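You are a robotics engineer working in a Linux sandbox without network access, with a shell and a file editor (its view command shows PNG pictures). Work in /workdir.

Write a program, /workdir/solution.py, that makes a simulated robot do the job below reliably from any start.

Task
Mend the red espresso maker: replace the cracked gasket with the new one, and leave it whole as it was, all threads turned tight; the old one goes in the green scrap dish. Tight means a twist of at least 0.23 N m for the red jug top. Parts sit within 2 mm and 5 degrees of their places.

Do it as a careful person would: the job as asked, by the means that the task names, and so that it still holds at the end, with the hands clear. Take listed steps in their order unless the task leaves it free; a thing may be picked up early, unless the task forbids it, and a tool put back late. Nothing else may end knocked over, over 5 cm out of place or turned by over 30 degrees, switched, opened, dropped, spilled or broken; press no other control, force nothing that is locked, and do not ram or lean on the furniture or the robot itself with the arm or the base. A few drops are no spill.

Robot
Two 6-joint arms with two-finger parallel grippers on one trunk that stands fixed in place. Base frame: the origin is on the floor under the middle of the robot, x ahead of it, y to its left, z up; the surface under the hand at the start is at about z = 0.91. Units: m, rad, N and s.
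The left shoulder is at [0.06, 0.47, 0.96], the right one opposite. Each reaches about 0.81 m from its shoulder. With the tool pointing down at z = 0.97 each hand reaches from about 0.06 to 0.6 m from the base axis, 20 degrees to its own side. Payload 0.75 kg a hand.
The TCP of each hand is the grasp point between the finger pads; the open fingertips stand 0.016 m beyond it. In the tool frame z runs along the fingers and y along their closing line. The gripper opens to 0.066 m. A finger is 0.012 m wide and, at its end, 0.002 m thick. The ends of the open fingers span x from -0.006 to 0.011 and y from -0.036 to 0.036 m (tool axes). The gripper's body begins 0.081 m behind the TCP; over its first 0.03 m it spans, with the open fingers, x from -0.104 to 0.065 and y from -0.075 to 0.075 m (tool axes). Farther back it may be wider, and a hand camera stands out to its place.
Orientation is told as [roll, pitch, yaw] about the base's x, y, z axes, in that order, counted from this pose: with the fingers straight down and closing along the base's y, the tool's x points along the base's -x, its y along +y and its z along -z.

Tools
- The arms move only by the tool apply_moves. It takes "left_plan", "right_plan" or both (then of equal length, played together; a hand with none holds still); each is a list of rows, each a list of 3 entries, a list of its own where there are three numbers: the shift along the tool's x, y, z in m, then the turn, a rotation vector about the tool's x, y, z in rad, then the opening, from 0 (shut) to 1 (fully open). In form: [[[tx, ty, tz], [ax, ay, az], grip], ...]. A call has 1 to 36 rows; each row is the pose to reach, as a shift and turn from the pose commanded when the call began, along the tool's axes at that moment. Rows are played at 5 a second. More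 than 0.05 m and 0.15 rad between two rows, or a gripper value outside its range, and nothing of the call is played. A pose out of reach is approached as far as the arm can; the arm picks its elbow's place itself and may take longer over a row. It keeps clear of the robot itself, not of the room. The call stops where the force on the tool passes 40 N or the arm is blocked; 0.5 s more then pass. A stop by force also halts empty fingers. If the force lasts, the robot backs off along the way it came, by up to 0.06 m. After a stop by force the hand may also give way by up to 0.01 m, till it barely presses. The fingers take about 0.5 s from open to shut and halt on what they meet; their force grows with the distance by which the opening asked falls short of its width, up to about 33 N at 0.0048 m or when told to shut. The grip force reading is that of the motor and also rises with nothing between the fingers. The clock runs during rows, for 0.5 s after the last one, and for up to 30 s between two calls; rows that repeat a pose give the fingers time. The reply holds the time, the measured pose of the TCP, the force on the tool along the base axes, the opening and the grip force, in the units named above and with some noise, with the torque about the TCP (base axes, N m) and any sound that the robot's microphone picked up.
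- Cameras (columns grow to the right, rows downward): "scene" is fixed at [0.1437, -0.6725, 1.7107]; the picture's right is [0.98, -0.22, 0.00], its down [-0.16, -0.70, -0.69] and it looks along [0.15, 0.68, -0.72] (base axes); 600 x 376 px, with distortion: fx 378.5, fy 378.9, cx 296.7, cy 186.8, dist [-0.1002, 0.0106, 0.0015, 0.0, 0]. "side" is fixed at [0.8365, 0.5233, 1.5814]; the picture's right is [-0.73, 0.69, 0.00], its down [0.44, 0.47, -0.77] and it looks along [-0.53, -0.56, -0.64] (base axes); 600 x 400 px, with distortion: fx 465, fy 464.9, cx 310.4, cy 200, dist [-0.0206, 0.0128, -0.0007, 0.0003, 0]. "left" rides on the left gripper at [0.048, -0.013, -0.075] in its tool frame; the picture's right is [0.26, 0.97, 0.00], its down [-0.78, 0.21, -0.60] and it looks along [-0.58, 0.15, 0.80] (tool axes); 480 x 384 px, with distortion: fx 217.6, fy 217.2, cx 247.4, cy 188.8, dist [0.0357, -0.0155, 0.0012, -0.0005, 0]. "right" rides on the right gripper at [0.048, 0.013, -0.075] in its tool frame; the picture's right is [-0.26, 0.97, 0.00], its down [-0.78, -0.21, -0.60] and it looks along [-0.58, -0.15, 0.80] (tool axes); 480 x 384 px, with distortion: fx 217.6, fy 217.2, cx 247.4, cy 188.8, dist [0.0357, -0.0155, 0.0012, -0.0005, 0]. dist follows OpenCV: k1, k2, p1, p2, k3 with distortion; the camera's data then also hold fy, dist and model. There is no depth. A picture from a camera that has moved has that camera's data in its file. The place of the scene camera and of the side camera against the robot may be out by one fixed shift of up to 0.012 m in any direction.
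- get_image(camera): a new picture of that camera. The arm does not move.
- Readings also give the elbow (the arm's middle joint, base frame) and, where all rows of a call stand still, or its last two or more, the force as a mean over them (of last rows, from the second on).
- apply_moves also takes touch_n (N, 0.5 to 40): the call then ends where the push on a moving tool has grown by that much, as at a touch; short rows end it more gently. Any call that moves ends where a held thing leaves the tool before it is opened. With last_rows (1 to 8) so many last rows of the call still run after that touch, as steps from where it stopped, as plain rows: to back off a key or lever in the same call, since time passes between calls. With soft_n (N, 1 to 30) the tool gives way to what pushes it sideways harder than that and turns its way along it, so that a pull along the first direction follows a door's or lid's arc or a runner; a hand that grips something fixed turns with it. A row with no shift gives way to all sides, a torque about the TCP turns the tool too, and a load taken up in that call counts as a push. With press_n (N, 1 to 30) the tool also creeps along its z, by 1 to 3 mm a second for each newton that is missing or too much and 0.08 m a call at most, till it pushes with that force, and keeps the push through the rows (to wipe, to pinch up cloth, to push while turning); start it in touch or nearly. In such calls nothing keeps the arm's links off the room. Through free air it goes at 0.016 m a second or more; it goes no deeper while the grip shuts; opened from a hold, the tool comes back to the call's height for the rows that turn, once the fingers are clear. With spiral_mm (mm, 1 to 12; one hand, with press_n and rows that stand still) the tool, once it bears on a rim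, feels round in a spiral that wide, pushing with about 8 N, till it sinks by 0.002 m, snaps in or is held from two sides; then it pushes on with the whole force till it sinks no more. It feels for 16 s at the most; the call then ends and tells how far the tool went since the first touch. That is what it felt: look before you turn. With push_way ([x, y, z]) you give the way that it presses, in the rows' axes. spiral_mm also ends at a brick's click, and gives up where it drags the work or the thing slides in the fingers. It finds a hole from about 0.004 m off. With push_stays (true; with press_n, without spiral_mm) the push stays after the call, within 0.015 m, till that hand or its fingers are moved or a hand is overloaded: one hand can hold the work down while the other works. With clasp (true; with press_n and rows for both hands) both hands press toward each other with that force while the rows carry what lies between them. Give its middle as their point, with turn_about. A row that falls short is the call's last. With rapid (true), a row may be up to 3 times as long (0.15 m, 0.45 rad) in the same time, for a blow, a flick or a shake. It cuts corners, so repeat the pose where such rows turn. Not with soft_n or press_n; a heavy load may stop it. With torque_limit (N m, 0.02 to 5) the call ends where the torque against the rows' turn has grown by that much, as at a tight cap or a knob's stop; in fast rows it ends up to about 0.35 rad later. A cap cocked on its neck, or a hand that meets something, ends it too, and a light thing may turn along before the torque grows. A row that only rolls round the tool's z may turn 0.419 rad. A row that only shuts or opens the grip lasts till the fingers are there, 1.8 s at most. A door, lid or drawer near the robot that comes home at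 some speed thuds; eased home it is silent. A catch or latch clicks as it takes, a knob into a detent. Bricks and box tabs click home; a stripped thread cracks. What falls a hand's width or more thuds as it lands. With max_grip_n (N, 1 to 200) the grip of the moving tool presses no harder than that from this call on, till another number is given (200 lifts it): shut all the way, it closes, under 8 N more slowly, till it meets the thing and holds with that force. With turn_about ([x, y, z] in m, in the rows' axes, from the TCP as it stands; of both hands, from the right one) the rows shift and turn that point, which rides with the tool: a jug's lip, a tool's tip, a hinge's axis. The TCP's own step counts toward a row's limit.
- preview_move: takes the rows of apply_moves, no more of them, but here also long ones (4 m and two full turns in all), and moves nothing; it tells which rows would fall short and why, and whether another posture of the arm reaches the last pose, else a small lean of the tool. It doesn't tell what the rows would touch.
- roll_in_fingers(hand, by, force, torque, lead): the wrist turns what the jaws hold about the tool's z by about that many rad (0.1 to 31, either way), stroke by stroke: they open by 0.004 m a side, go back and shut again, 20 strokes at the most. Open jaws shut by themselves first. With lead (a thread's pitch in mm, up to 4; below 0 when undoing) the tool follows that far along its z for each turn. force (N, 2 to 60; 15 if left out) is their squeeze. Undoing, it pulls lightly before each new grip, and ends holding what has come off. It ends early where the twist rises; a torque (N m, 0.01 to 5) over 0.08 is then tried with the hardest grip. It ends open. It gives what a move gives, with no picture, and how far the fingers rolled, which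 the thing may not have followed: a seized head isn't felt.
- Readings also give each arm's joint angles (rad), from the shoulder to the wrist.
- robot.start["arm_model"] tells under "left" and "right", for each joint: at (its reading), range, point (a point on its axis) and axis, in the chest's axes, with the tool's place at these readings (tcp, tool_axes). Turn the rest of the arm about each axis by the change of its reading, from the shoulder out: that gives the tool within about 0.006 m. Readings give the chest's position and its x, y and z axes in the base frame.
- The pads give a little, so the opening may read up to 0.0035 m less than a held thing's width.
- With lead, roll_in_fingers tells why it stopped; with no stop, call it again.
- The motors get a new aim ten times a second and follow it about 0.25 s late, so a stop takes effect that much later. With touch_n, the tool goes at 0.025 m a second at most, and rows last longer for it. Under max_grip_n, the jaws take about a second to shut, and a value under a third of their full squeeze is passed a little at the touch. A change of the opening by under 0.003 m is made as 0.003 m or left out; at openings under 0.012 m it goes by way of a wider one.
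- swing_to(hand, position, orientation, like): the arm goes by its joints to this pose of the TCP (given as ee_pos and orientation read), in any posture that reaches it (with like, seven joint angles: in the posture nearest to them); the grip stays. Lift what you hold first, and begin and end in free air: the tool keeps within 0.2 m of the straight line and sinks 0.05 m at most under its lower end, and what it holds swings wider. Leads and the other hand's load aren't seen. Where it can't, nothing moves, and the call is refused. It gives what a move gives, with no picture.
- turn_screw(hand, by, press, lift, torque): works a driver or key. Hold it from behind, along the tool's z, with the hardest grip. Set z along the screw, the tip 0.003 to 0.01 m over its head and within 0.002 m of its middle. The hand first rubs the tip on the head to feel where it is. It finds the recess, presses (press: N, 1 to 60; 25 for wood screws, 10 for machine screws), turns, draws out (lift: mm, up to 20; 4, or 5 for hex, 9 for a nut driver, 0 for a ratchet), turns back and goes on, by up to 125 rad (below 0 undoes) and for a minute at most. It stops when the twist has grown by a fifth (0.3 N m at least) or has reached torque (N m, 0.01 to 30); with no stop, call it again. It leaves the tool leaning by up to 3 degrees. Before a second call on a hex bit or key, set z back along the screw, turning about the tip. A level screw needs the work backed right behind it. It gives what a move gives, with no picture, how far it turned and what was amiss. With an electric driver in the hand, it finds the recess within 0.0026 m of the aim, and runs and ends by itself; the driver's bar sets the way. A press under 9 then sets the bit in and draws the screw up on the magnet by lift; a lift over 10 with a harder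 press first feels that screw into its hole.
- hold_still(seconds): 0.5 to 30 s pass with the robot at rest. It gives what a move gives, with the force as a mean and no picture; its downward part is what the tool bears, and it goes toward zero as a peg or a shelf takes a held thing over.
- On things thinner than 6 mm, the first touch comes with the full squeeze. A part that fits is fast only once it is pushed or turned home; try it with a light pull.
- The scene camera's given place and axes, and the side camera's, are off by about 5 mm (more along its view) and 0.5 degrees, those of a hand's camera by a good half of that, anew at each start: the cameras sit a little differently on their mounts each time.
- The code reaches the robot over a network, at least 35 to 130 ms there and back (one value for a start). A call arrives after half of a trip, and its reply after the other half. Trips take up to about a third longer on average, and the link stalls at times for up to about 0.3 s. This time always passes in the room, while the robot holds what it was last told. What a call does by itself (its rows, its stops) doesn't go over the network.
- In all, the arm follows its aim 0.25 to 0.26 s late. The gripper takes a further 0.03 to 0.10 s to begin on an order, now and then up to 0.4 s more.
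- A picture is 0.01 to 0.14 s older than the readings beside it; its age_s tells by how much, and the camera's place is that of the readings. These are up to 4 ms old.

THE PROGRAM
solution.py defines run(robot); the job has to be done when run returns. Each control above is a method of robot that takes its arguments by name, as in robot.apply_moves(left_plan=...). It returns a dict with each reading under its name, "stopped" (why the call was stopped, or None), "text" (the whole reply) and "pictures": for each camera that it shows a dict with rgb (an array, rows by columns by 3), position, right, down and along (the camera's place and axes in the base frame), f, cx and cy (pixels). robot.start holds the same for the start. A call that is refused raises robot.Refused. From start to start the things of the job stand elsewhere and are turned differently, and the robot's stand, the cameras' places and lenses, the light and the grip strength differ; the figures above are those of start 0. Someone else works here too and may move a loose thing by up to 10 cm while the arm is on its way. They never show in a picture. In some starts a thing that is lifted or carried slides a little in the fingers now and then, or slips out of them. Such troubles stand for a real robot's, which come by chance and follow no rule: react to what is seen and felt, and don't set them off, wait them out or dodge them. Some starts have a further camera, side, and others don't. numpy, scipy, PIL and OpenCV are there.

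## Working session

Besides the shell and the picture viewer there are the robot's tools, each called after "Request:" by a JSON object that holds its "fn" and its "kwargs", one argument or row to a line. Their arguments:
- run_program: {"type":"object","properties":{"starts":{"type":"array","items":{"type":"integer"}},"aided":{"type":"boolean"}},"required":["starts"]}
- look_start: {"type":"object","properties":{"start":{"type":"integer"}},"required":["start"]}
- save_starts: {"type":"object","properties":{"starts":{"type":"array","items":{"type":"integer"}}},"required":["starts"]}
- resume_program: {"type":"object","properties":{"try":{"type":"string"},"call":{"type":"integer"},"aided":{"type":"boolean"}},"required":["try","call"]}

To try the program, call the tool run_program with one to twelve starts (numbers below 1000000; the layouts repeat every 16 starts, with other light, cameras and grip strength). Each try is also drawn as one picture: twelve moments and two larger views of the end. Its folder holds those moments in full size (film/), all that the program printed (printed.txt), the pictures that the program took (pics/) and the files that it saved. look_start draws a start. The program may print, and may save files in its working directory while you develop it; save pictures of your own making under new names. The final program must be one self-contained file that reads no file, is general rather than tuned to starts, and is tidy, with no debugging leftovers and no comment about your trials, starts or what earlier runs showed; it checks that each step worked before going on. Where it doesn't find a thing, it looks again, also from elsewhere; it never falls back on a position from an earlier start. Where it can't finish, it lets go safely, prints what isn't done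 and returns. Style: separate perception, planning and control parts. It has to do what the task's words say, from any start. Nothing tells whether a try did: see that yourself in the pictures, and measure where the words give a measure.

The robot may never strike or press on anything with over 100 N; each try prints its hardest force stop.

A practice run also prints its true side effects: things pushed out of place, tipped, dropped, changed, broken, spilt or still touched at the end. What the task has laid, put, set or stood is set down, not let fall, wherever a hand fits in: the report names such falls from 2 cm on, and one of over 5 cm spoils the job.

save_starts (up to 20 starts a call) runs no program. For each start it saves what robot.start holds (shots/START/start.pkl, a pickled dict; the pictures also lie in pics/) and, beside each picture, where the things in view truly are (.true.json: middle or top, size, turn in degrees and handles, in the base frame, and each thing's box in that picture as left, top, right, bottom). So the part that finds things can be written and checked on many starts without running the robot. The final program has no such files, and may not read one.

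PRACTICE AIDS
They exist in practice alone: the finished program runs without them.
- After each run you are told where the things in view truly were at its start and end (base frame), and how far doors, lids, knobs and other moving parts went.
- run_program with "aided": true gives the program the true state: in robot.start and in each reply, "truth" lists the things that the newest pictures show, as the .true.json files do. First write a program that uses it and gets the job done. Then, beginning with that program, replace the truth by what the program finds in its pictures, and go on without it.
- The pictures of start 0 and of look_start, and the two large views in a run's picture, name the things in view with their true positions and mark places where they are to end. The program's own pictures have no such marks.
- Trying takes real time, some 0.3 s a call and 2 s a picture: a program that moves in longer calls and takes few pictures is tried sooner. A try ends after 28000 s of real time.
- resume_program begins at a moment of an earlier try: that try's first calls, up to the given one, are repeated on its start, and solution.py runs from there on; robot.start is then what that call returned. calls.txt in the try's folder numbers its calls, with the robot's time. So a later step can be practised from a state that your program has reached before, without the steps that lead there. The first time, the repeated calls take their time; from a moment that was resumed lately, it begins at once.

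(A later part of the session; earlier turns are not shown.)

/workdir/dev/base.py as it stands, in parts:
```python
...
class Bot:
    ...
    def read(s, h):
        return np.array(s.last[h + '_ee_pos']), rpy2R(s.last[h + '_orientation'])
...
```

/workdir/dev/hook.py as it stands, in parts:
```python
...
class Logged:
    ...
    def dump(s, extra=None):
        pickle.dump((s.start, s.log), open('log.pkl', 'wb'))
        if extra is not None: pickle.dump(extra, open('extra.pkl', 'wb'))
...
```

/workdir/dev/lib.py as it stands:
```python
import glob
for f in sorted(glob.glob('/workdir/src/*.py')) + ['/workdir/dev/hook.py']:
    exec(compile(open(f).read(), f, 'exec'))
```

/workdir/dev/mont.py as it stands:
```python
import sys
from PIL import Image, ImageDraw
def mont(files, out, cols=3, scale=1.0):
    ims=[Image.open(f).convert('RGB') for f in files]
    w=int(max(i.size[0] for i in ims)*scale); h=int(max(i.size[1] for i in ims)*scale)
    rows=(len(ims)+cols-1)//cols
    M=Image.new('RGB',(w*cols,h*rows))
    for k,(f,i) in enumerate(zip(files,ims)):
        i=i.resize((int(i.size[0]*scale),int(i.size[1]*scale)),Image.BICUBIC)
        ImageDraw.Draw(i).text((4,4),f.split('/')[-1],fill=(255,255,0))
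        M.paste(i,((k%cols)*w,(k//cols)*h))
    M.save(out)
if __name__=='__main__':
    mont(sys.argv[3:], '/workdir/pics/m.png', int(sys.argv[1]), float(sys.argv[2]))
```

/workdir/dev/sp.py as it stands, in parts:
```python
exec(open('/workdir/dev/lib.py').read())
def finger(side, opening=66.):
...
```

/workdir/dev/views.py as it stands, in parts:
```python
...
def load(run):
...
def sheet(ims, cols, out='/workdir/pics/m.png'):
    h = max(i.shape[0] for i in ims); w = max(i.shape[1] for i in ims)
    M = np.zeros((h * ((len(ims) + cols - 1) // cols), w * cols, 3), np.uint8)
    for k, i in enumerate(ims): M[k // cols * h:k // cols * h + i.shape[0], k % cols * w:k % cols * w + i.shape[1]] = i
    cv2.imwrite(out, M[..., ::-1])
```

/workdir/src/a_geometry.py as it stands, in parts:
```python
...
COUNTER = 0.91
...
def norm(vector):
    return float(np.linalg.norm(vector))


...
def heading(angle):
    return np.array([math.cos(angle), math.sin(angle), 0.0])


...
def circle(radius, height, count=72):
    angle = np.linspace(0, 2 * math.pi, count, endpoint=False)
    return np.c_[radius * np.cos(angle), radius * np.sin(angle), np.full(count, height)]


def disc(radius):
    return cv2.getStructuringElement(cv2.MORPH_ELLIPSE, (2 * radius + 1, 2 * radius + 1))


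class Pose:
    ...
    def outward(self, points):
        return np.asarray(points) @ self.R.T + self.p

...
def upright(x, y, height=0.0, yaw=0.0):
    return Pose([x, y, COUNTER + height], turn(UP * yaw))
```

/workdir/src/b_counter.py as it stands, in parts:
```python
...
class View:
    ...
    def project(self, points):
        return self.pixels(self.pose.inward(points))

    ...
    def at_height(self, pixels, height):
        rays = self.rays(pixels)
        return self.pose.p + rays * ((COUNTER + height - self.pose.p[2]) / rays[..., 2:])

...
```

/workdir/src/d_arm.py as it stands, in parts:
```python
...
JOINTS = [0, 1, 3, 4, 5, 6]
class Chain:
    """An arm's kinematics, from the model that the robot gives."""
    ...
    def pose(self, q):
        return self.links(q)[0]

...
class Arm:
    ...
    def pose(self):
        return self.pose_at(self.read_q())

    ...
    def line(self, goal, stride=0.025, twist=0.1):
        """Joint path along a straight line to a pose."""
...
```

View /workdir/pics/m.png

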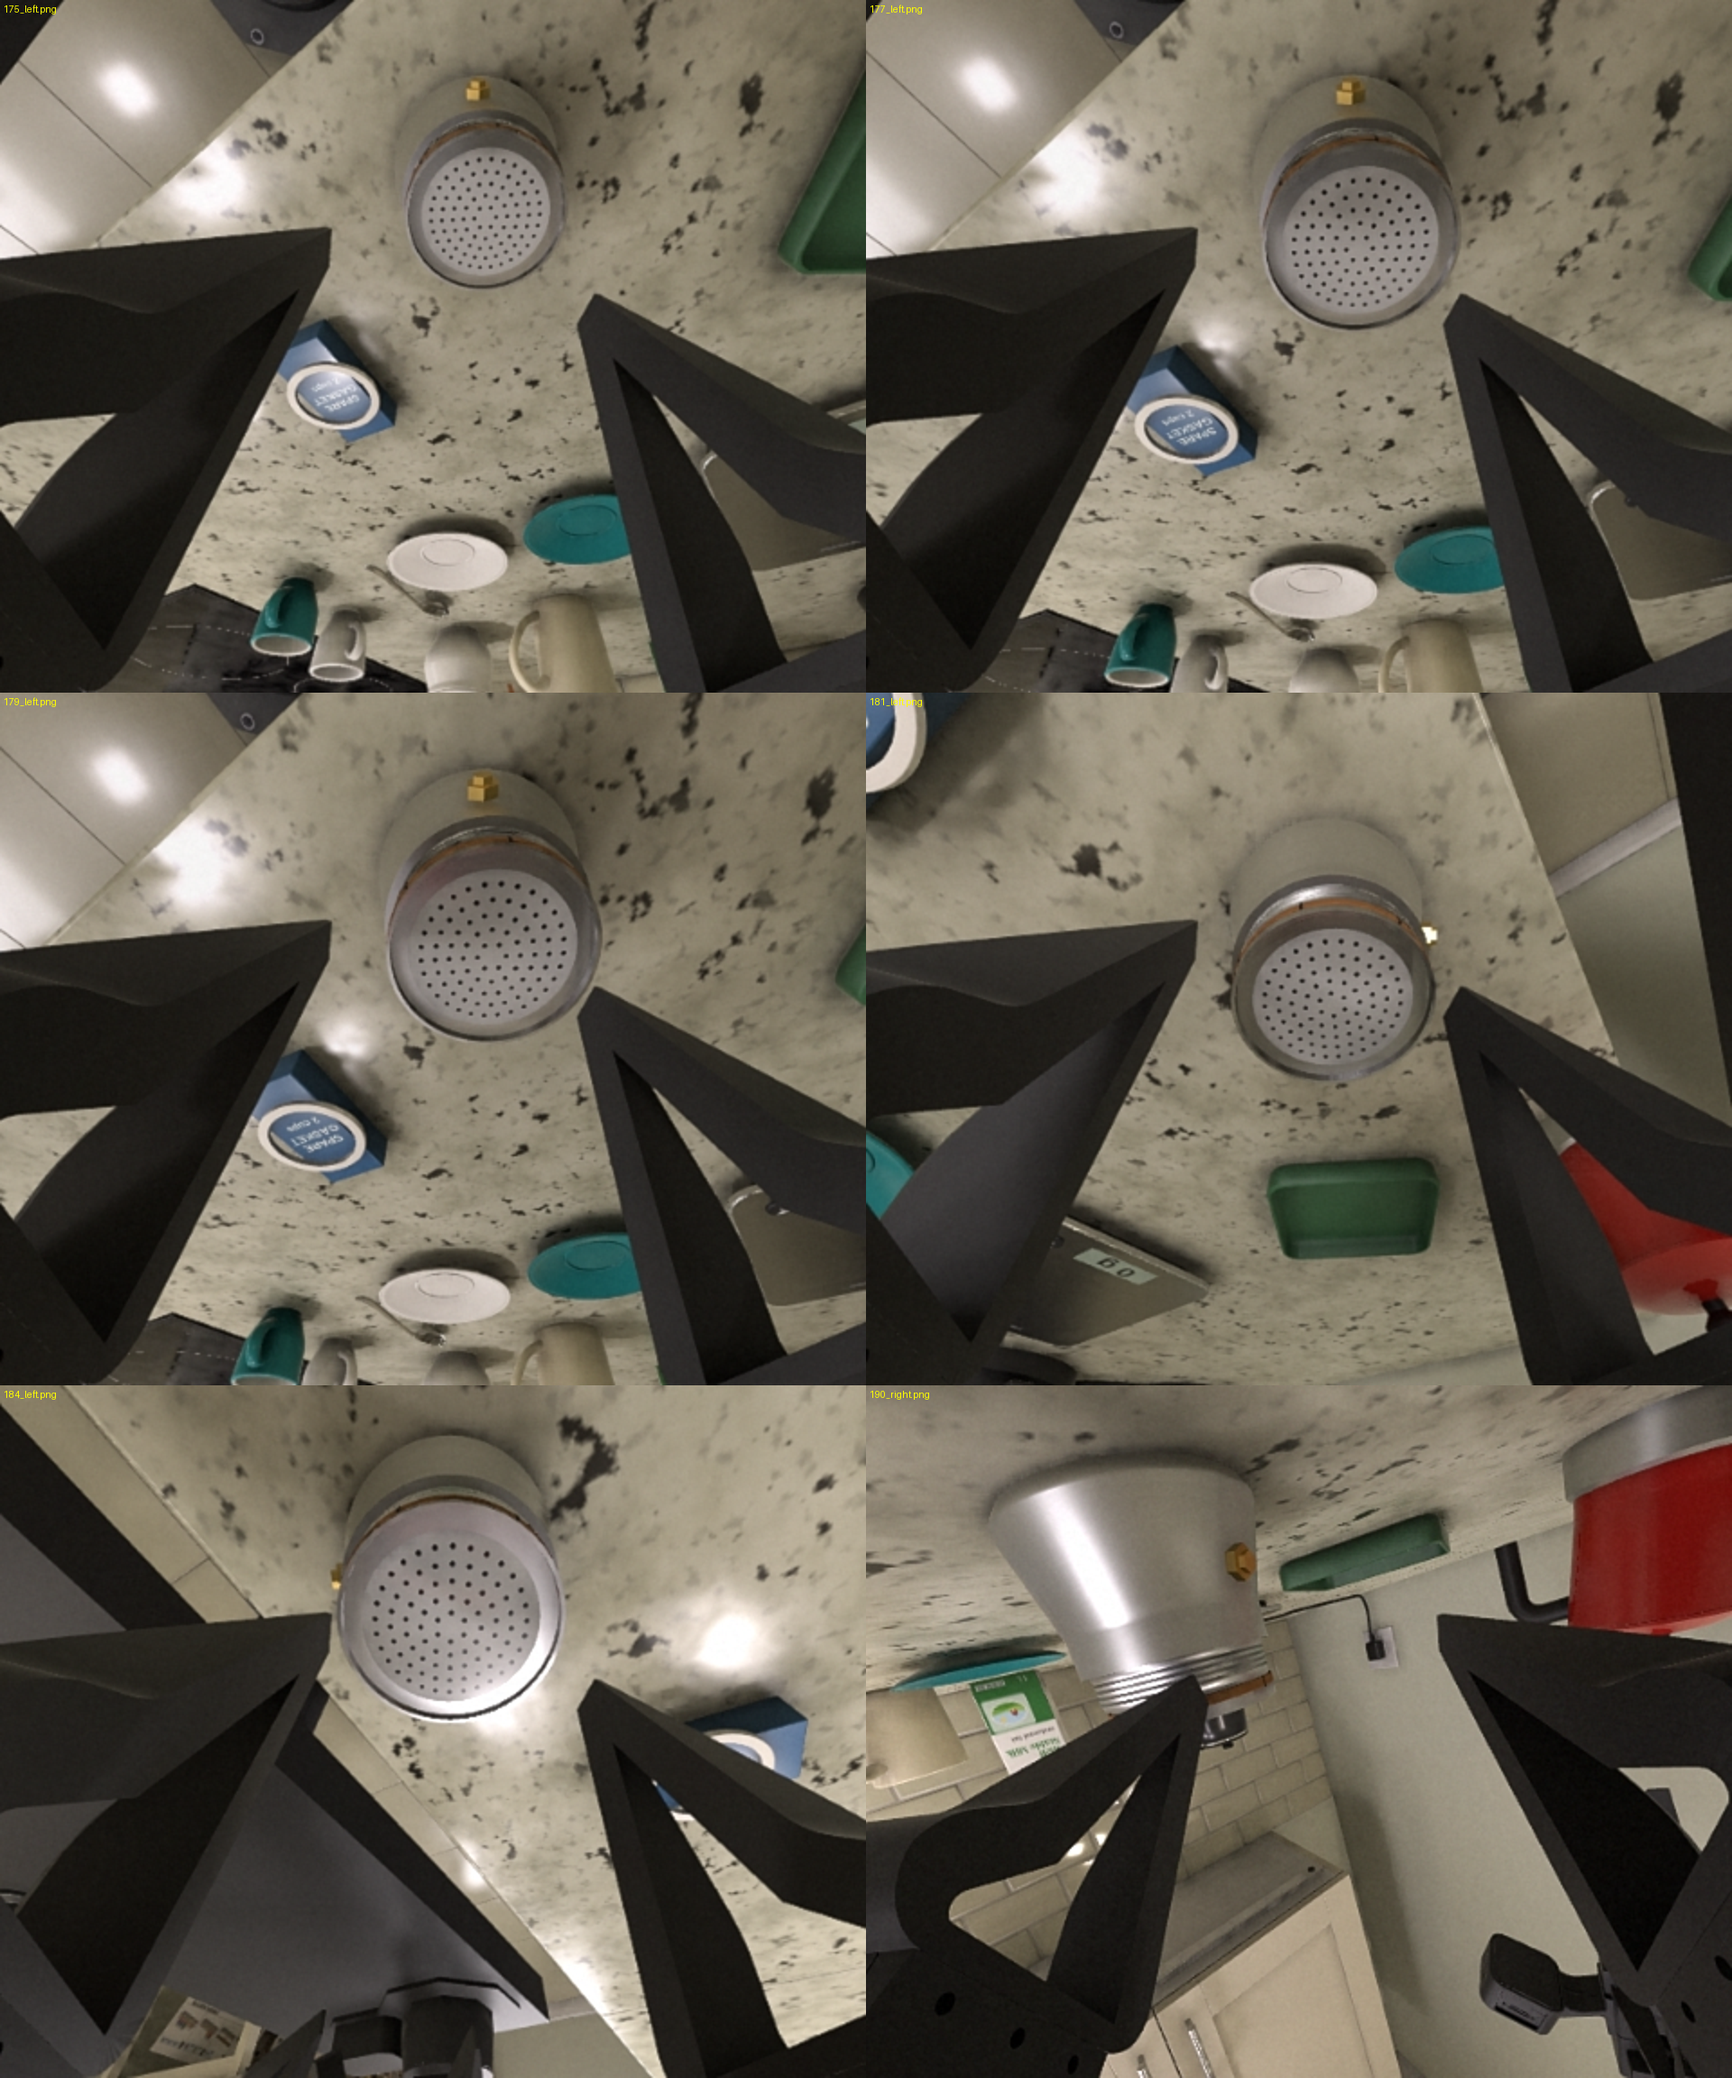

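```bash
cd /workdir; python - <<'EOF'
import pickle,json
s,log=pickle.load(open('/workdir/runs/012_start0/log.pkl','rb'))
for i in range(126,141):
    n,k,r=log[i]
    print(i+1,n,list(k), len(k.get('left_plan',k.get('right_plan',[]))), r.get('clock'), r.get('left_ee_pos'), r.get('left_opening'), r.get('stopped'), r['text'][-150:] if n!='get_image' else '')
EOF
python dev/mont.py 2 1.8 runs/011*/pics/155_left.png runs/012*/pics/{163,165,167}_*.png
```

```text
127 get_image ['camera'] 0 None None None None 
128 apply_moves ['left_plan'] 6 173.6 [0.3776, 0.121, 1.0863] 0.0151 None ow a turn about the tool's z of: [5.585, -0.349]
chest position: [-0.0, -0.0001, 0.96]
chest axes: [[1.0, 0.0, 0.0], [0.0, 1.0, 0.0], [0.0, 0.0, 1.0]]
129 get_image ['camera'] 0 None None None None 
130 get_image ['camera'] 0 None None None None 
131 apply_moves ['left_plan'] 6 176.1 [0.3778, 0.1215, 1.1046] 0.0151 None ow a turn about the tool's z of: [5.585, -0.349]
chest position: [-0.0, -0.0001, 0.96]
chest axes: [[1.0, 0.0, 0.0], [0.0, 1.0, 0.0], [0.0, 0.0, 1.0]]
132 get_image ['camera'] 0 None None None None 
133 get_image ['camera'] 0 None None None None 
134 get_image ['camera'] 0 None None None None 
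135 apply_moves ['right_plan'] 4 202.9 [0.379, 0.1208, 1.1035] 0.0151 None ow a turn about the tool's z of: [0.873, -5.061]
chest position: [-0.0, -0.0001, 0.96]
chest axes: [[1.0, 0.0, 0.0], [0.0, 1.0, 0.0], [0.0, 0.0, 1.0]]
136 apply_moves ['left_plan'] 10 205.5 [0.325, 0.3171, 1.1004] 0.0151 None ow a turn about the tool's z of: [5.585, -0.349]
chest position: [-0.0, -0.0001, 0.96]
chest axes: [[1.0, 0.0, 0.0], [0.0, 1.0, 0.0], [0.0, 0.0, 1.0]]
137 get_image ['camera'] 0 None None None None 
138 apply_moves ['left_plan'] 6 207.7 [0.3236, 0.319, 1.0247] 0.0151 None ow a turn about the tool's z of: [5.585, -0.349]
chest position: [-0.0, -0.0001, 0.96]
chest axes: [[1.0, 0.0, 0.0], [0.0, 1.0, 0.0], [0.0, 0.0, 1.0]]
139 get_image ['camera'] 0 None None None None 
140 apply_moves ['left_plan'] 4 209.4 [0.3241, 0.3183, 1.0234] 0.0151 None he tool's z of: [5.585, -0.349]
chest position: [-0.0003, -0.0002, 0.96]
chest axes: [[1.0, 0.0, 0.0004], [0.0, 1.0, 0.0001], [-0.0004, -0.0001, 1.0]]
141 get_image ['camera'] 0 None None None None 
```

View /workdir/pics/m.png

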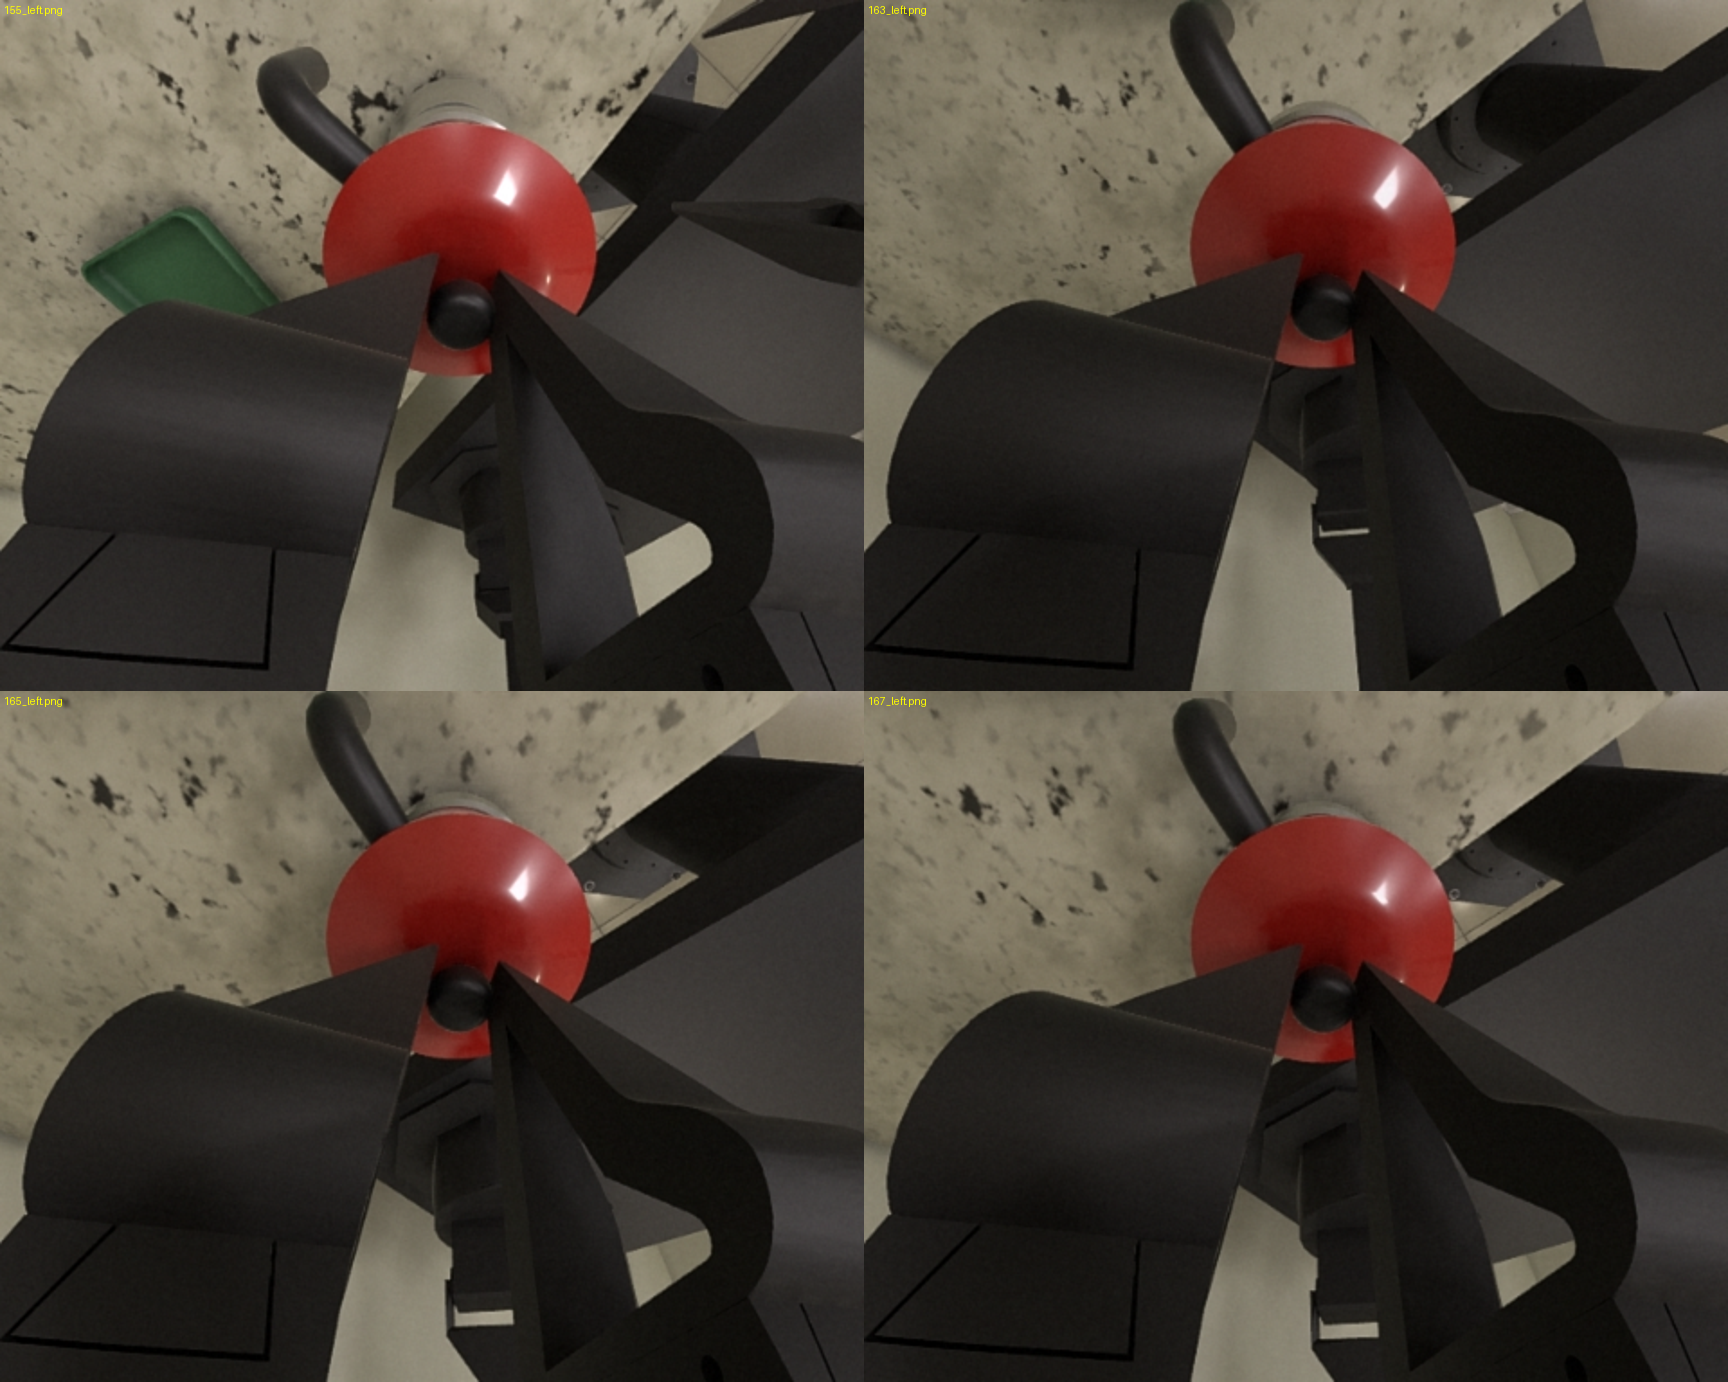

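```bash
cd /workdir; cat > solution.py <<'EOF'
def run(robot):
    def show(r):
        print(r.get('clock'), r.get('left_ee_pos'), r.get('left_orientation'))
        for t in r.get('truth', []):
            if any(k in t['name'] for k in ('boil', 'jug')): print(t)
    show(robot.start)
    show(robot.get_image(camera='side'))
    show(robot.hold_still(seconds=25))
    show(robot.get_image(camera='side'))
EOF
```

```text
(no output)
```

Request:
{"fn": "resume_program", "kwargs": {
  "try": "011_start0",
  "call": 134,
  "aided": true
}}

```text
start 0: the program ran to its end; ended at 203 s after 3 calls; force stops 0; side effects: sp top is still touched; picture: runs/013_start0/film.png
truly, at the start (base frame, m): two-cup boiler middle [0.379, 0.115, 0.939], turned -136.0 degrees; new gasket middle [0.442, -0.023, 0.932], turned -96.0 degrees; red jug top middle [0.387, 0.123, 1.013], turned -136.0 degrees; scrap top [0.485, 0.299, 0.914], turned 148.0 degrees; green scrap dish middle [0.485, 0.299, 0.919], turned 148.0 degrees; spares box middle [0.442, -0.023, 0.92], turned -96.0 degrees; kitchen scale tare button middle [0.664, 0.185, 0.929], slid to -0.0 (shut 0.0, open 0.002)
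truly, at the end (base frame, m): two-cup boiler middle [0.379, 0.119, 0.939], turned -120.0 degrees; two-cup funnel middle [0.379, 0.119, 0.944], turned -120.0 degrees; new gasket middle [0.442, -0.023, 0.932], turned -96.0 degrees; filter plate middle [0.379, 0.118, 0.974], turned -120.0 degrees; red jug top middle [0.39, 0.112, 1.042], turned 152.0 degrees; cracked gasket middle [0.379, 0.118, 0.971], turned -120.0 degrees; scrap top [0.485, 0.299, 0.914], turned 148.0 degrees; spares box middle [0.442, -0.023, 0.92], turned -96.0 degrees; green scrap dish middle [0.485, 0.299, 0.919], turned 148.0 degrees; kitchen scale tare button middle [0.664, 0.185, 0.929], slid to -0.0 (shut 0.0, open 0.002); top cutlery unit drawer middle [0.54, -0.148, 0.78], slid to 0.0 (shut 0.0, open 0.475); saucer middle [0.7, 0.05, 0.918], turned -90.0 degrees; pantry cupboard drawer middle [0.54, 0.285, 0.781], slid to 0.0 (shut 0.0, open 0.475); saucer middle [0.68, -0.09, 0.918], turned -90.0 degrees; kitchen scale middle [0.75, 0.24, 0.919], turned -90.0 degrees
truly, parts that move: kitchen scale tare button slides from 0 (shut) to 2 (open) mm: -0 at the start, -0 to -0 on the way, -0 at the end; top cutlery unit drawer slides from 0 (shut) to 475 (open) mm: 0 at the start, 0 to 0 on the way, 0 at the end; pantry cupboard drawer slides from 0 (shut) to 475 (open) mm: 0 at the start, 0 to 0 on the way, 0 at the end
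177.0 [0.3777, 0.1212, 1.1047] [0.091, 0.042, 1.85]
{'name': 'two-cup boiler', 'centre': [0.379, 0.119, 0.939], 'size': [0.077, 0.077, 0.058], 'yaw': -120.0, 'tilt': 0, 'foot_top_z': [0.91, 0.968]}
{'name': 'red jug top', 'centre': [0.389, 0.112, 1.043], 'size': [0.117, 0.074, 0.107], 'yaw': 152.0, 'tilt': 0, 'foot_top_z': [0.989, 1.097]}
None None None
{'name': 'two-cup boiler', 'centre': [0.379, 0.119, 0.939], 'size': [0.077, 0.077, 0.058], 'yaw': -120.0, 'tilt': 0, 'foot_top_z': [0.91, 0.968]}
{'name': 'red jug top', 'centre': [0.389, 0.112, 1.043], 'size': [0.117, 0.074, 0.107], 'yaw': 152.0, 'tilt': 0, 'foot_top_z': [0.989, 1.097]}
202.7 [0.379, 0.1208, 1.1035] [0.092, 0.04, 1.85]
{'name': 'two-cup boiler', 'centre': [0.379, 0.119, 0.939], 'size': [0.077, 0.077, 0.058], 'yaw': -120.0, 'tilt': 0, 'foot_top_z': [0.91, 0.968]}
{'name': 'red jug top', 'centre': [0.39, 0.112, 1.042], 'size': [0.117, 0.074, 0.107], 'yaw': 152.0, 'tilt': 0, 'foot_top_z': [0.988, 1.096]}
None None None
{'name': 'two-cup boiler', 'centre': [0.379, 0.119, 0.939], 'size': [0.077, 0.077, 0.058], 'yaw': -120.0, 'tilt': 0, 'foot_top_z': [0.91, 0.968]}
{'name': 'red jug top', 'centre': [0.39, 0.112, 1.042], 'size': [0.117, 0.074, 0.107], 'yaw': 152.0, 'tilt': 0, 'foot_top_z': [0.988, 1.096]}
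```

```bash
cd /workdir; cat > dev/lay.py <<'EOF'
exec(open('/workdir/dev/lib.py').read())
import json
im = np.full((4*330, 4*420, 3), 255, np.uint8)
for s in range(16):
    T = {}
    for f in glob.glob('/workdir/shots/%d/pics/*.true.json' % s):
        d = json.load(open(f)); d = d if isinstance(d, list) else d.get('things', d)
        for t in d: T[t['name']] = t
    b, g, di = T.get('two-cup boiler'), T.get('new gasket'), T.get('green scrap dish')
    dl = lambda t: math.hypot(t['centre'][0] - .06, t['centre'][1] - .47); dr = lambda t: math.hypot(t['centre'][0] - .06, t['centre'][1] + .47)
    print(s, 'pot', b['centre'][:2], 'h', (b['yaw'] + 360) % 360 - 180, 'L %.2f R %.2f' % (dl(b), dr(b)), '| ring', g and (g['centre'][:2], g['yaw'], 'L %.2f R %.2f' % (dl(g), dr(g))), '| dish', di and (di['centre'][:2], di['yaw'], 'L %.2f' % dl(di)), [k for k in T if k not in ('two-cup boiler','new gasket','green scrap dish','red jug top','spares box','scrap top','kitchen scale tare button')])
    P = lambda x, y: (int((s % 4) * 420 + 330 - y * 520), int((s // 4) * 330 + 400 - x * 520))
    cv2.rectangle(im, P(0.26, 0.6), P(0.75, -0.17), (200, 200, 200))
    cv2.putText(im, str(s), P(0.7, 0.58), 0, 0.7, (0, 0, 0))
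    cv2.ellipse(im, P(.06, .47), (int(.48 * 520),) * 2, 0, -100, -25, (255, 200, 200))
    cv2.circle(im, P(*b['centre'][:2]), 20, (0, 0, 255), 2); h = heading(math.radians(b['yaw'] + 180)) * .069
    cv2.line(im, P(*b['centre'][:2]), P(b['centre'][0] + h[0], b['centre'][1] + h[1]), (0, 0, 0), 3)
    for n, c in (('spares box', (255, 0, 0)), ('green scrap dish', (0, 160, 0))):
        t = T.get(n)
        if t:
            pts = upright(*t['centre'][:2], 0, math.radians(t['yaw'])).outward(np.array([[1, 1, 0], [1, -1, 0], [-1, -1, 0], [-1, 1, 0]]) * t['size'] / 2)
            cv2.polylines(im, [np.array([P(*p[:2]) for p in pts])], True, c, 2)
    cv2.circle(im, P(.664, .185), 3, (0, 0, 0))
cv2.imwrite('/workdir/pics/m.png', im)
s, log = pickle.load(open('/workdir/runs/012_start0/log.pkl', 'rb'))
ch = Chain(s, 'left'); d = []
for n, k, r in log:
    if 'left_ee_pos' in r: d.append(ch.pose(np.array(r['left_joint angles'])[JOINTS]).p - r['left_ee_pos'])
print(np.mean(d, 0) * 1000, np.std(d, 0) * 1000)
print(sorted(set(r['left_joint angles'][1] for n, k, r in log if 'left_ee_pos' in r)))
print(sorted(set(r['left_ee_pos'][2] for n, k, r in log if 'left_ee_pos' in r)))
print(ch.limits, ch.points, ch.tool.p)
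EOF
python dev/lay.py
```

```text
0 pot [0.379, 0.115] h 44.0 L 0.48 R 0.67 | ring ([0.442, -0.023], -96.0, 'L 0.62 R 0.59') | dish ([0.485, 0.299], 148.0, 'L 0.46') ['scrap']
1 pot [0.381, 0.118] h 145.0 L 0.48 R 0.67 | ring ([0.332, -0.042], -103.0, 'L 0.58 R 0.51') | dish ([0.441, 0.405], -58.0, 'L 0.39') ['scrap', 'espresso cup', 'pantry cupboard drawer']
2 pot [0.358, 0.191] h 64.0 L 0.41 R 0.73 | ring ([0.386, -0.037], -52.0, 'L 0.60 R 0.54') | dish ([0.364, 0.348], -105.0, 'L 0.33') ['scrap', 'espresso cup', 'pantry cupboard drawer']
3 pot [0.451, 0.159] h 75.0 L 0.50 R 0.74 | ring ([0.334, 0.035], -101.0, 'L 0.51 R 0.57') | dish ([0.463, 0.33], 15.0, 'L 0.43') ['scrap', 'pantry cupboard drawer', 'espresso cup', 'kitchen scale']
4 pot [0.355, 0.215] h 126.0 L 0.39 R 0.75 | ring ([0.316, -0.045], -87.0, 'L 0.58 R 0.50') | dish ([0.393, 0.355], -74.0, 'L 0.35') ['scrap', 'espresso cup', 'pantry cupboard drawer']
5 pot [0.356, 0.046] h 86.0 L 0.52 R 0.59 | ring ([0.435, -0.077], -87.0, 'L 0.66 R 0.54') | dish ([0.461, 0.187], -12.0, 'L 0.49') ['scrap', 'saucer', 'top cutlery unit drawer']
6 pot [0.346, 0.201] h 34.0 L 0.39 R 0.73 | ring ([0.325, 0.072], -80.0, 'L 0.48 R 0.60') | dish ([0.339, 0.379], 178.0, 'L 0.29') ['scrap']
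7 pot [0.421, 0.177] h 80.0 L 0.46 R 0.74 | ring ([0.447, -0.022], -92.0, 'L 0.63 R 0.59') | dish ([0.556, 0.311], -101.0, 'L 0.52') ['scrap', 'espresso cup']
8 pot [0.347, 0.155] h 55.0 L 0.43 R 0.69 | ring ([0.32, -0.076], -75.0, 'L 0.60 R 0.47') | dish ([0.455, 0.361], -61.0, 'L 0.41') ['scrap', 'espresso cup', 'pantry cupboard drawer']
9 pot [0.398, 0.24] h 35.0 L 0.41 R 0.79 | ring ([0.511, -0.094], -99.0, 'L 0.72 R 0.59') | dish ([0.521, 0.389], -106.0, 'L 0.47') ['scrap', 'espresso cup', 'pantry cupboard drawer']
10 pot [0.357, 0.094] h 127.0 L 0.48 R 0.64 | ring ([0.445, -0.043], -115.0, 'L 0.64 R 0.57') | dish ([0.46, 0.256], -19.0, 'L 0.45') ['scrap', 'espresso cup', 'pantry cupboard drawer']
11 pot [0.363, 0.39] h 41.0 L 0.31 R 0.91 | ring ([0.381, 0.019], -79.0, 'L 0.55 R 0.58') | dish ([0.367, 0.252], 97.0, 'L 0.38') ['scrap', 'pantry cupboard drawer', 'espresso cup']
12 pot [0.404, -0.144] h 33.0 L 0.70 R 0.47 | ring ([0.372, -0.017], -110.0, 'L 0.58 R 0.55') | dish ([0.462, 0.298], -154.0, 'L 0.44') ['scrap']
13 pot [0.325, 0.117] h 62.0 L 0.44 R 0.64 | ring ([0.476, -0.109], -122.0, 'L 0.71 R 0.55') | dish ([0.462, 0.241], 180.0, 'L 0.46') ['scrap', 'espresso cup', 'pantry cupboard drawer']
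14 pot [0.406, 0.102] h 81.0 L 0.51 R 0.67 | ring ([0.387, -0.057], -70.0, 'L 0.62 R 0.53') | dish ([0.509, 0.399], -81.0, 'L 0.45') ['scrap', 'espresso cup', 'pantry cupboard drawer']
15 pot [0.383, 0.142] h 48.0 L 0.46 R 0.69 | ring ([0.464, -0.054], -108.0, 'L 0.66 R 0.58') | dish ([0.451, 0.284], -103.0, 'L 0.43') ['scrap', 'espresso cup', 'pantry cupboard drawer']
[-0.0346 -0.1254 -0.0462] [0.2578 0.2512 0.3339]
[-0.208, -0.18, -0.178, -0.176, -0.169, -0.168, -0.166, 0.155, 0.161, 0.162, 0.164, 0.166, 0.168, 0.295, 0.3, 0.304, 0.307, 0.309, 0.321, 0.333, 0.335, 0.337, 0.339, 0.346, 0.351, 0.353, 0.358, 0.36, 0.363, 0.367, 0.408, 0.415, 0.417, 0.419, 0.421, 0.422, 0.424, 0.426, 0.428, 0.429, 0.431, 0.445, 0.452, 0.471, 0.473, 0.476, 0.478, 0.48, 0.489, 0.49, 0.513]
[0.9997, 1.0009, 1.0032, 1.0137, 1.0234, 1.0235, 1.0237, 1.0247, 1.0434, 1.0435, 1.0436, 1.0439, 1.0443, 1.0448, 1.0449, 1.0451, 1.0454, 1.0457, 1.0458, 1.0459, 1.0461, 1.0462, 1.0463, 1.0464, 1.0477, 1.0667, 1.0705, 1.0706, 1.0712, 1.0745, 1.0747, 1.0748, 1.0749, 1.075, 1.0752, 1.0755, 1.0756, 1.0757, 1.0758, 1.0762, 1.0763, 1.0764, 1.0765, 1.077, 1.0771, 1.0773, 1.0778, 1.0779, 1.0782, 1.0784, 1.0819, 1.0842, 1.0858, 1.0863, 1.1004, 1.1007, 1.1024, 1.1028, 1.1035, 1.1046, 1.1048, 1.105, 1.1068, 1.1078, 1.1081, 1.1197, 1.1198, 1.1199, 1.1494, 1.1523, 1.1529, 1.153, 1.1531, 1.1532, 1.1533, 1.1534, 1.1535, 1.1536, 1.1537, 1.1538]
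[[-3.0543  3.0543]
 [-1.8151  1.2217]
 [ 0.0349  3.1067]
 [-3.0543  3.0543]
 [-1.8326  2.1991]
 [-3.0543  3.0543]] [[0.06   0.4699 0.912 ]
 [0.06   0.4699 0.96  ]
 [0.1002 0.4236 1.2596]
 [0.2252 0.2796 1.3198]
 [0.2877 0.2076 1.3499]
 [0.2869 0.2084 1.2452]] [0.2863 0.2092 1.1502]
```

View /workdir/pics/m.png

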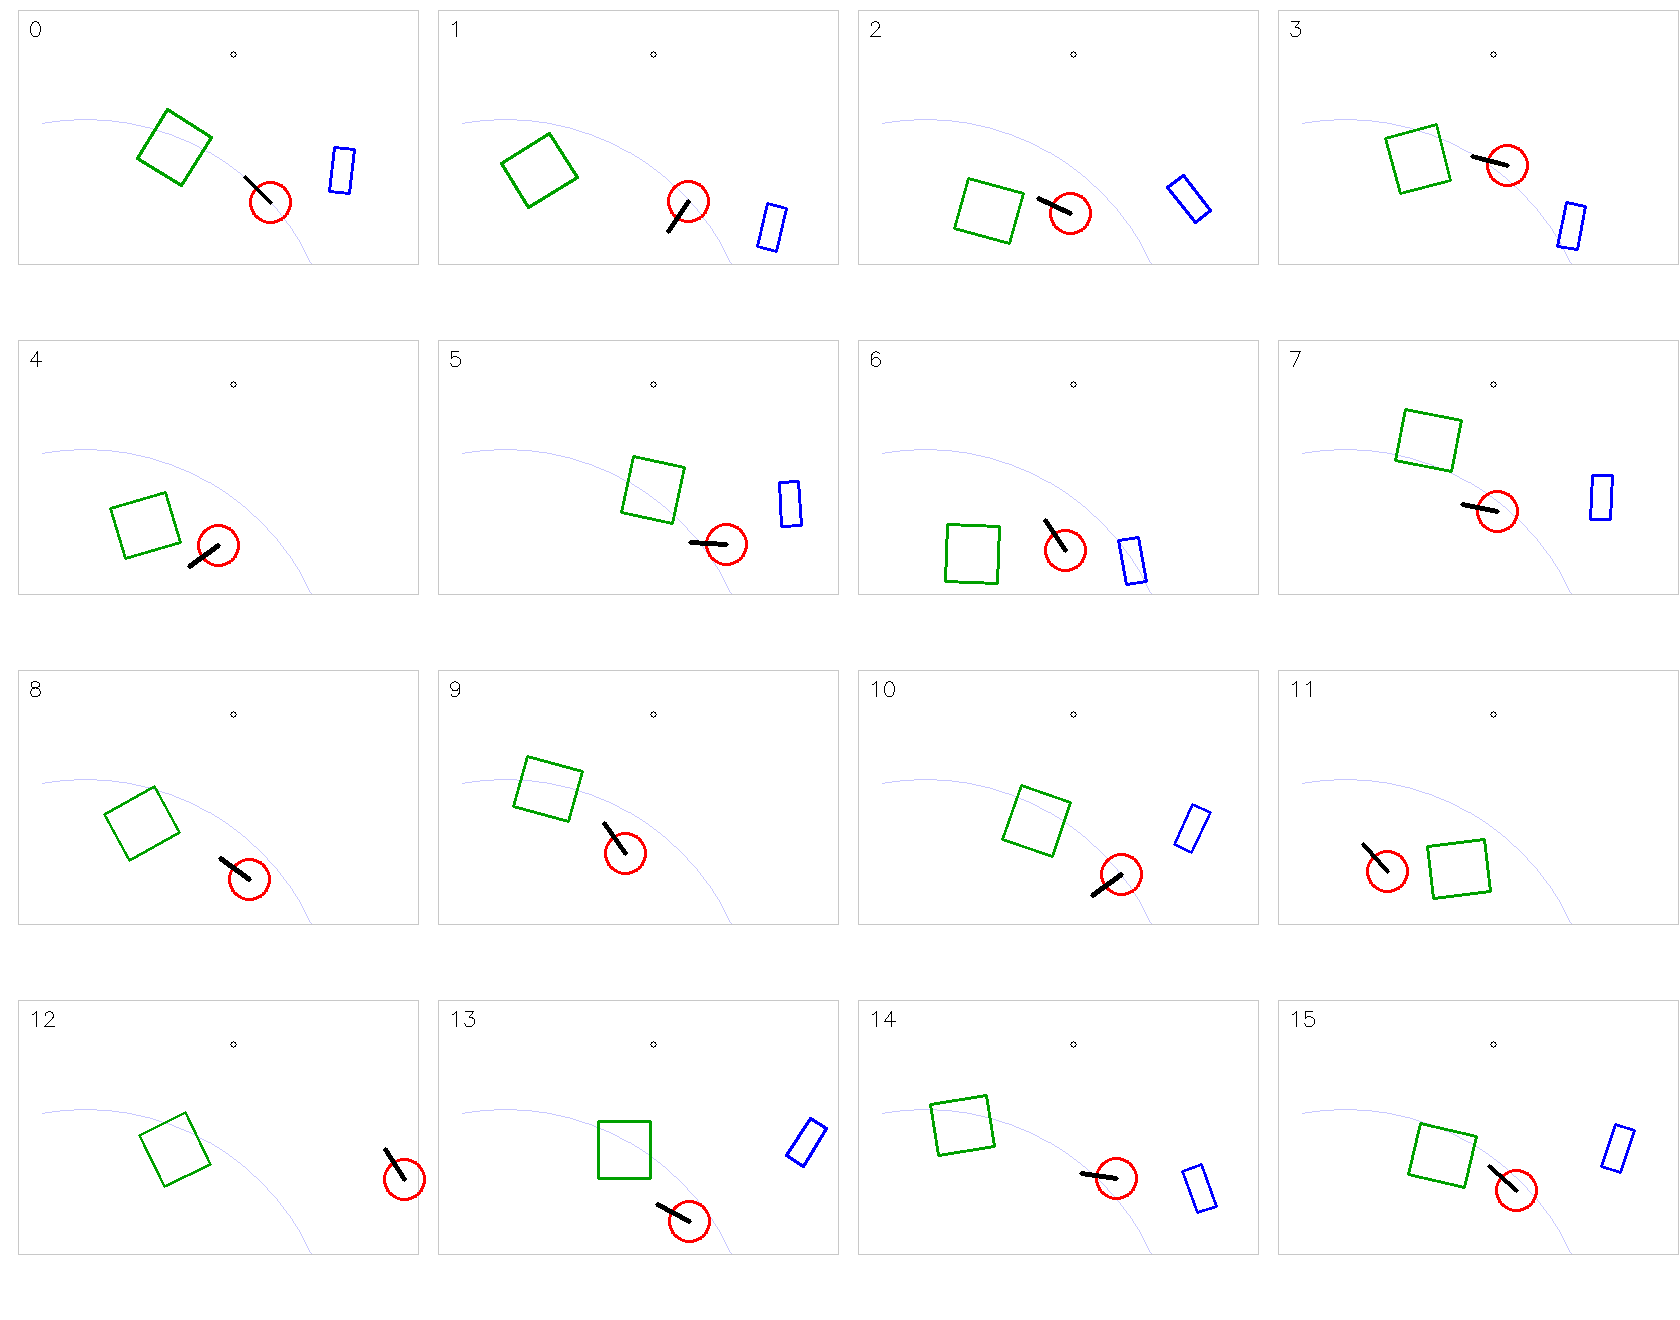

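```bash
cd /workdir; cat > dev/p1.py <<'EOF'
exec(open('/workdir/dev/views.py').read())
vs = load('012')
print([(i, v.camera) for i, v in enumerate(vs)][-12:])
vs = vs[-8:-3]
ims = []
def top(v, c, h, half=0.04, step=0.00015):
    g = np.arange(-half, half, step); X, Y = np.meshgrid(g, -g)
    pts = np.stack([c[0] + X, c[1] + Y, np.full(X.shape, COUNTER + h)], -1)
    px = v.project(pts).astype(np.float32)
    return cv2.remap(v.rgb, px[..., 0], px[..., 1], cv2.INTER_CUBIC)
sheet([top(v, (0.379, 0.1185), 0.064) for v in vs], 3)
def dots(v, c, h):
    g = np.log(v.light + 10)
    d = cv2.GaussianBlur(g, (0, 0), 3) - cv2.GaussianBlur(g, (0, 0), 0.7)
    pk = (d == cv2.dilate(d, disc(2))) & (d > 0.12)
    out = []
    for y, x in np.argwhere(pk):
        if 3 < x < 476 and 3 < y < 380 and norm(v.at_height([x, y], h)[:2] - c) < 0.0205:
            w = np.maximum(d[y - 2:y + 3, x - 2:x + 3] - 0.3 * d[y, x], 0); gy, gx = np.mgrid[-2:3, -2:3]
            out.append([x + (w * gx).sum() / w.sum(), y + (w * gy).sum() / w.sum()])
    return np.array(out)
D = [dots(v, np.array([0.379, 0.1185]), 0.064) for v in vs]
for h in (0.060, 0.062, 0.063, 0.064, 0.066):
    print(h, [(len(d), (v.at_height(d, h)[:, :2].mean(0) * 1000).round(1).tolist()) for v, d in zip(vs, D)])
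P = vs[2].at_height(D[2], 0.063)[:, :2]; P -= P.mean(0)
r = np.hypot(*P.T); o = np.argsort(r)
print((r[o] * 1000).round(1)); print(np.degrees(np.arctan2(P[o, 1], P[o, 0])).round(0))
pickle.dump(P, open('/tmp/dots.pkl', 'wb'))
EOF
python dev/p1.py
```

```text
[(45, 'left'), (46, 'left'), (47, 'left'), (48, 'left'), (49, 'left'), (50, 'left'), (51, 'left'), (52, 'left'), (53, 'left'), (54, 'right'), (55, 'right'), (56, 'right')]
0.06 [(72, [380.5, 120.2]), (73, [381.0, 119.7]), (74, [381.0, 119.2]), (78, [379.1, 121.6]), (69, [378.1, 119.2])]
0.062 [(72, [379.8, 120.5]), (73, [380.1, 120.1]), (74, [380.1, 119.7]), (78, [378.5, 120.7]), (69, [378.5, 120.1])]
0.063 [(72, [379.5, 120.7]), (73, [379.7, 120.3]), (74, [379.6, 119.9]), (78, [378.2, 120.2]), (69, [378.7, 120.5])]
0.064 [(72, [379.2, 120.8]), (73, [379.2, 120.4]), (74, [379.2, 120.1]), (78, [377.8, 119.7]), (69, [378.9, 121.0])]
0.066 [(72, [378.5, 121.1]), (73, [378.4, 120.8]), (74, [378.2, 120.6]), (78, [377.2, 118.8]), (69, [379.3, 121.8])]
[ 1.7  2.4  3.7  4.4  5.   5.4  5.5  5.6  6.1  7.4  7.5  7.9  8.3  8.6  8.8  8.9  8.9  9.4  9.8  9.9 10.2 10.4 10.5 11.  11.2 11.7 12.  12.1 12.3 12.3 12.3 12.8 12.9 12.9 13.1 13.6 13.6 13.7 13.8
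 14.  14.6 14.8 14.9 14.9 14.9 15.  15.  15.7 16.2 16.3 16.4 16.6 16.9 17.4 17.7 17.7 17.7 17.9 18.5 18.5 18.7 18.8 19.1 19.2 19.2 20.1 20.2 20.2 20.2 20.3 20.3 20.5 20.7 21.8]
[ -25.  173.   98.  -96.   47. -145.    3.  -51.  149. -177.  109.  -23. -107.  -79.   22.   53. -134.  132.  -55.  162. -157.   93.   -2.   72.  -34.   37. -176.  116.  -92. -111.  145. -130.  -73.
   14.  -17.   53. -147.  -57.  168.  100.  131.   69. -163.   85.  -41.   28.   -2.  154.  -27. -177.  117.   42.   11.  141.  104.  171.  -14.   55.   23.   92.   67.   80.  129.   -2.  159. -108.
 -113. -100. -119.  -97.  -93. -129.  -81.  -62.]
```

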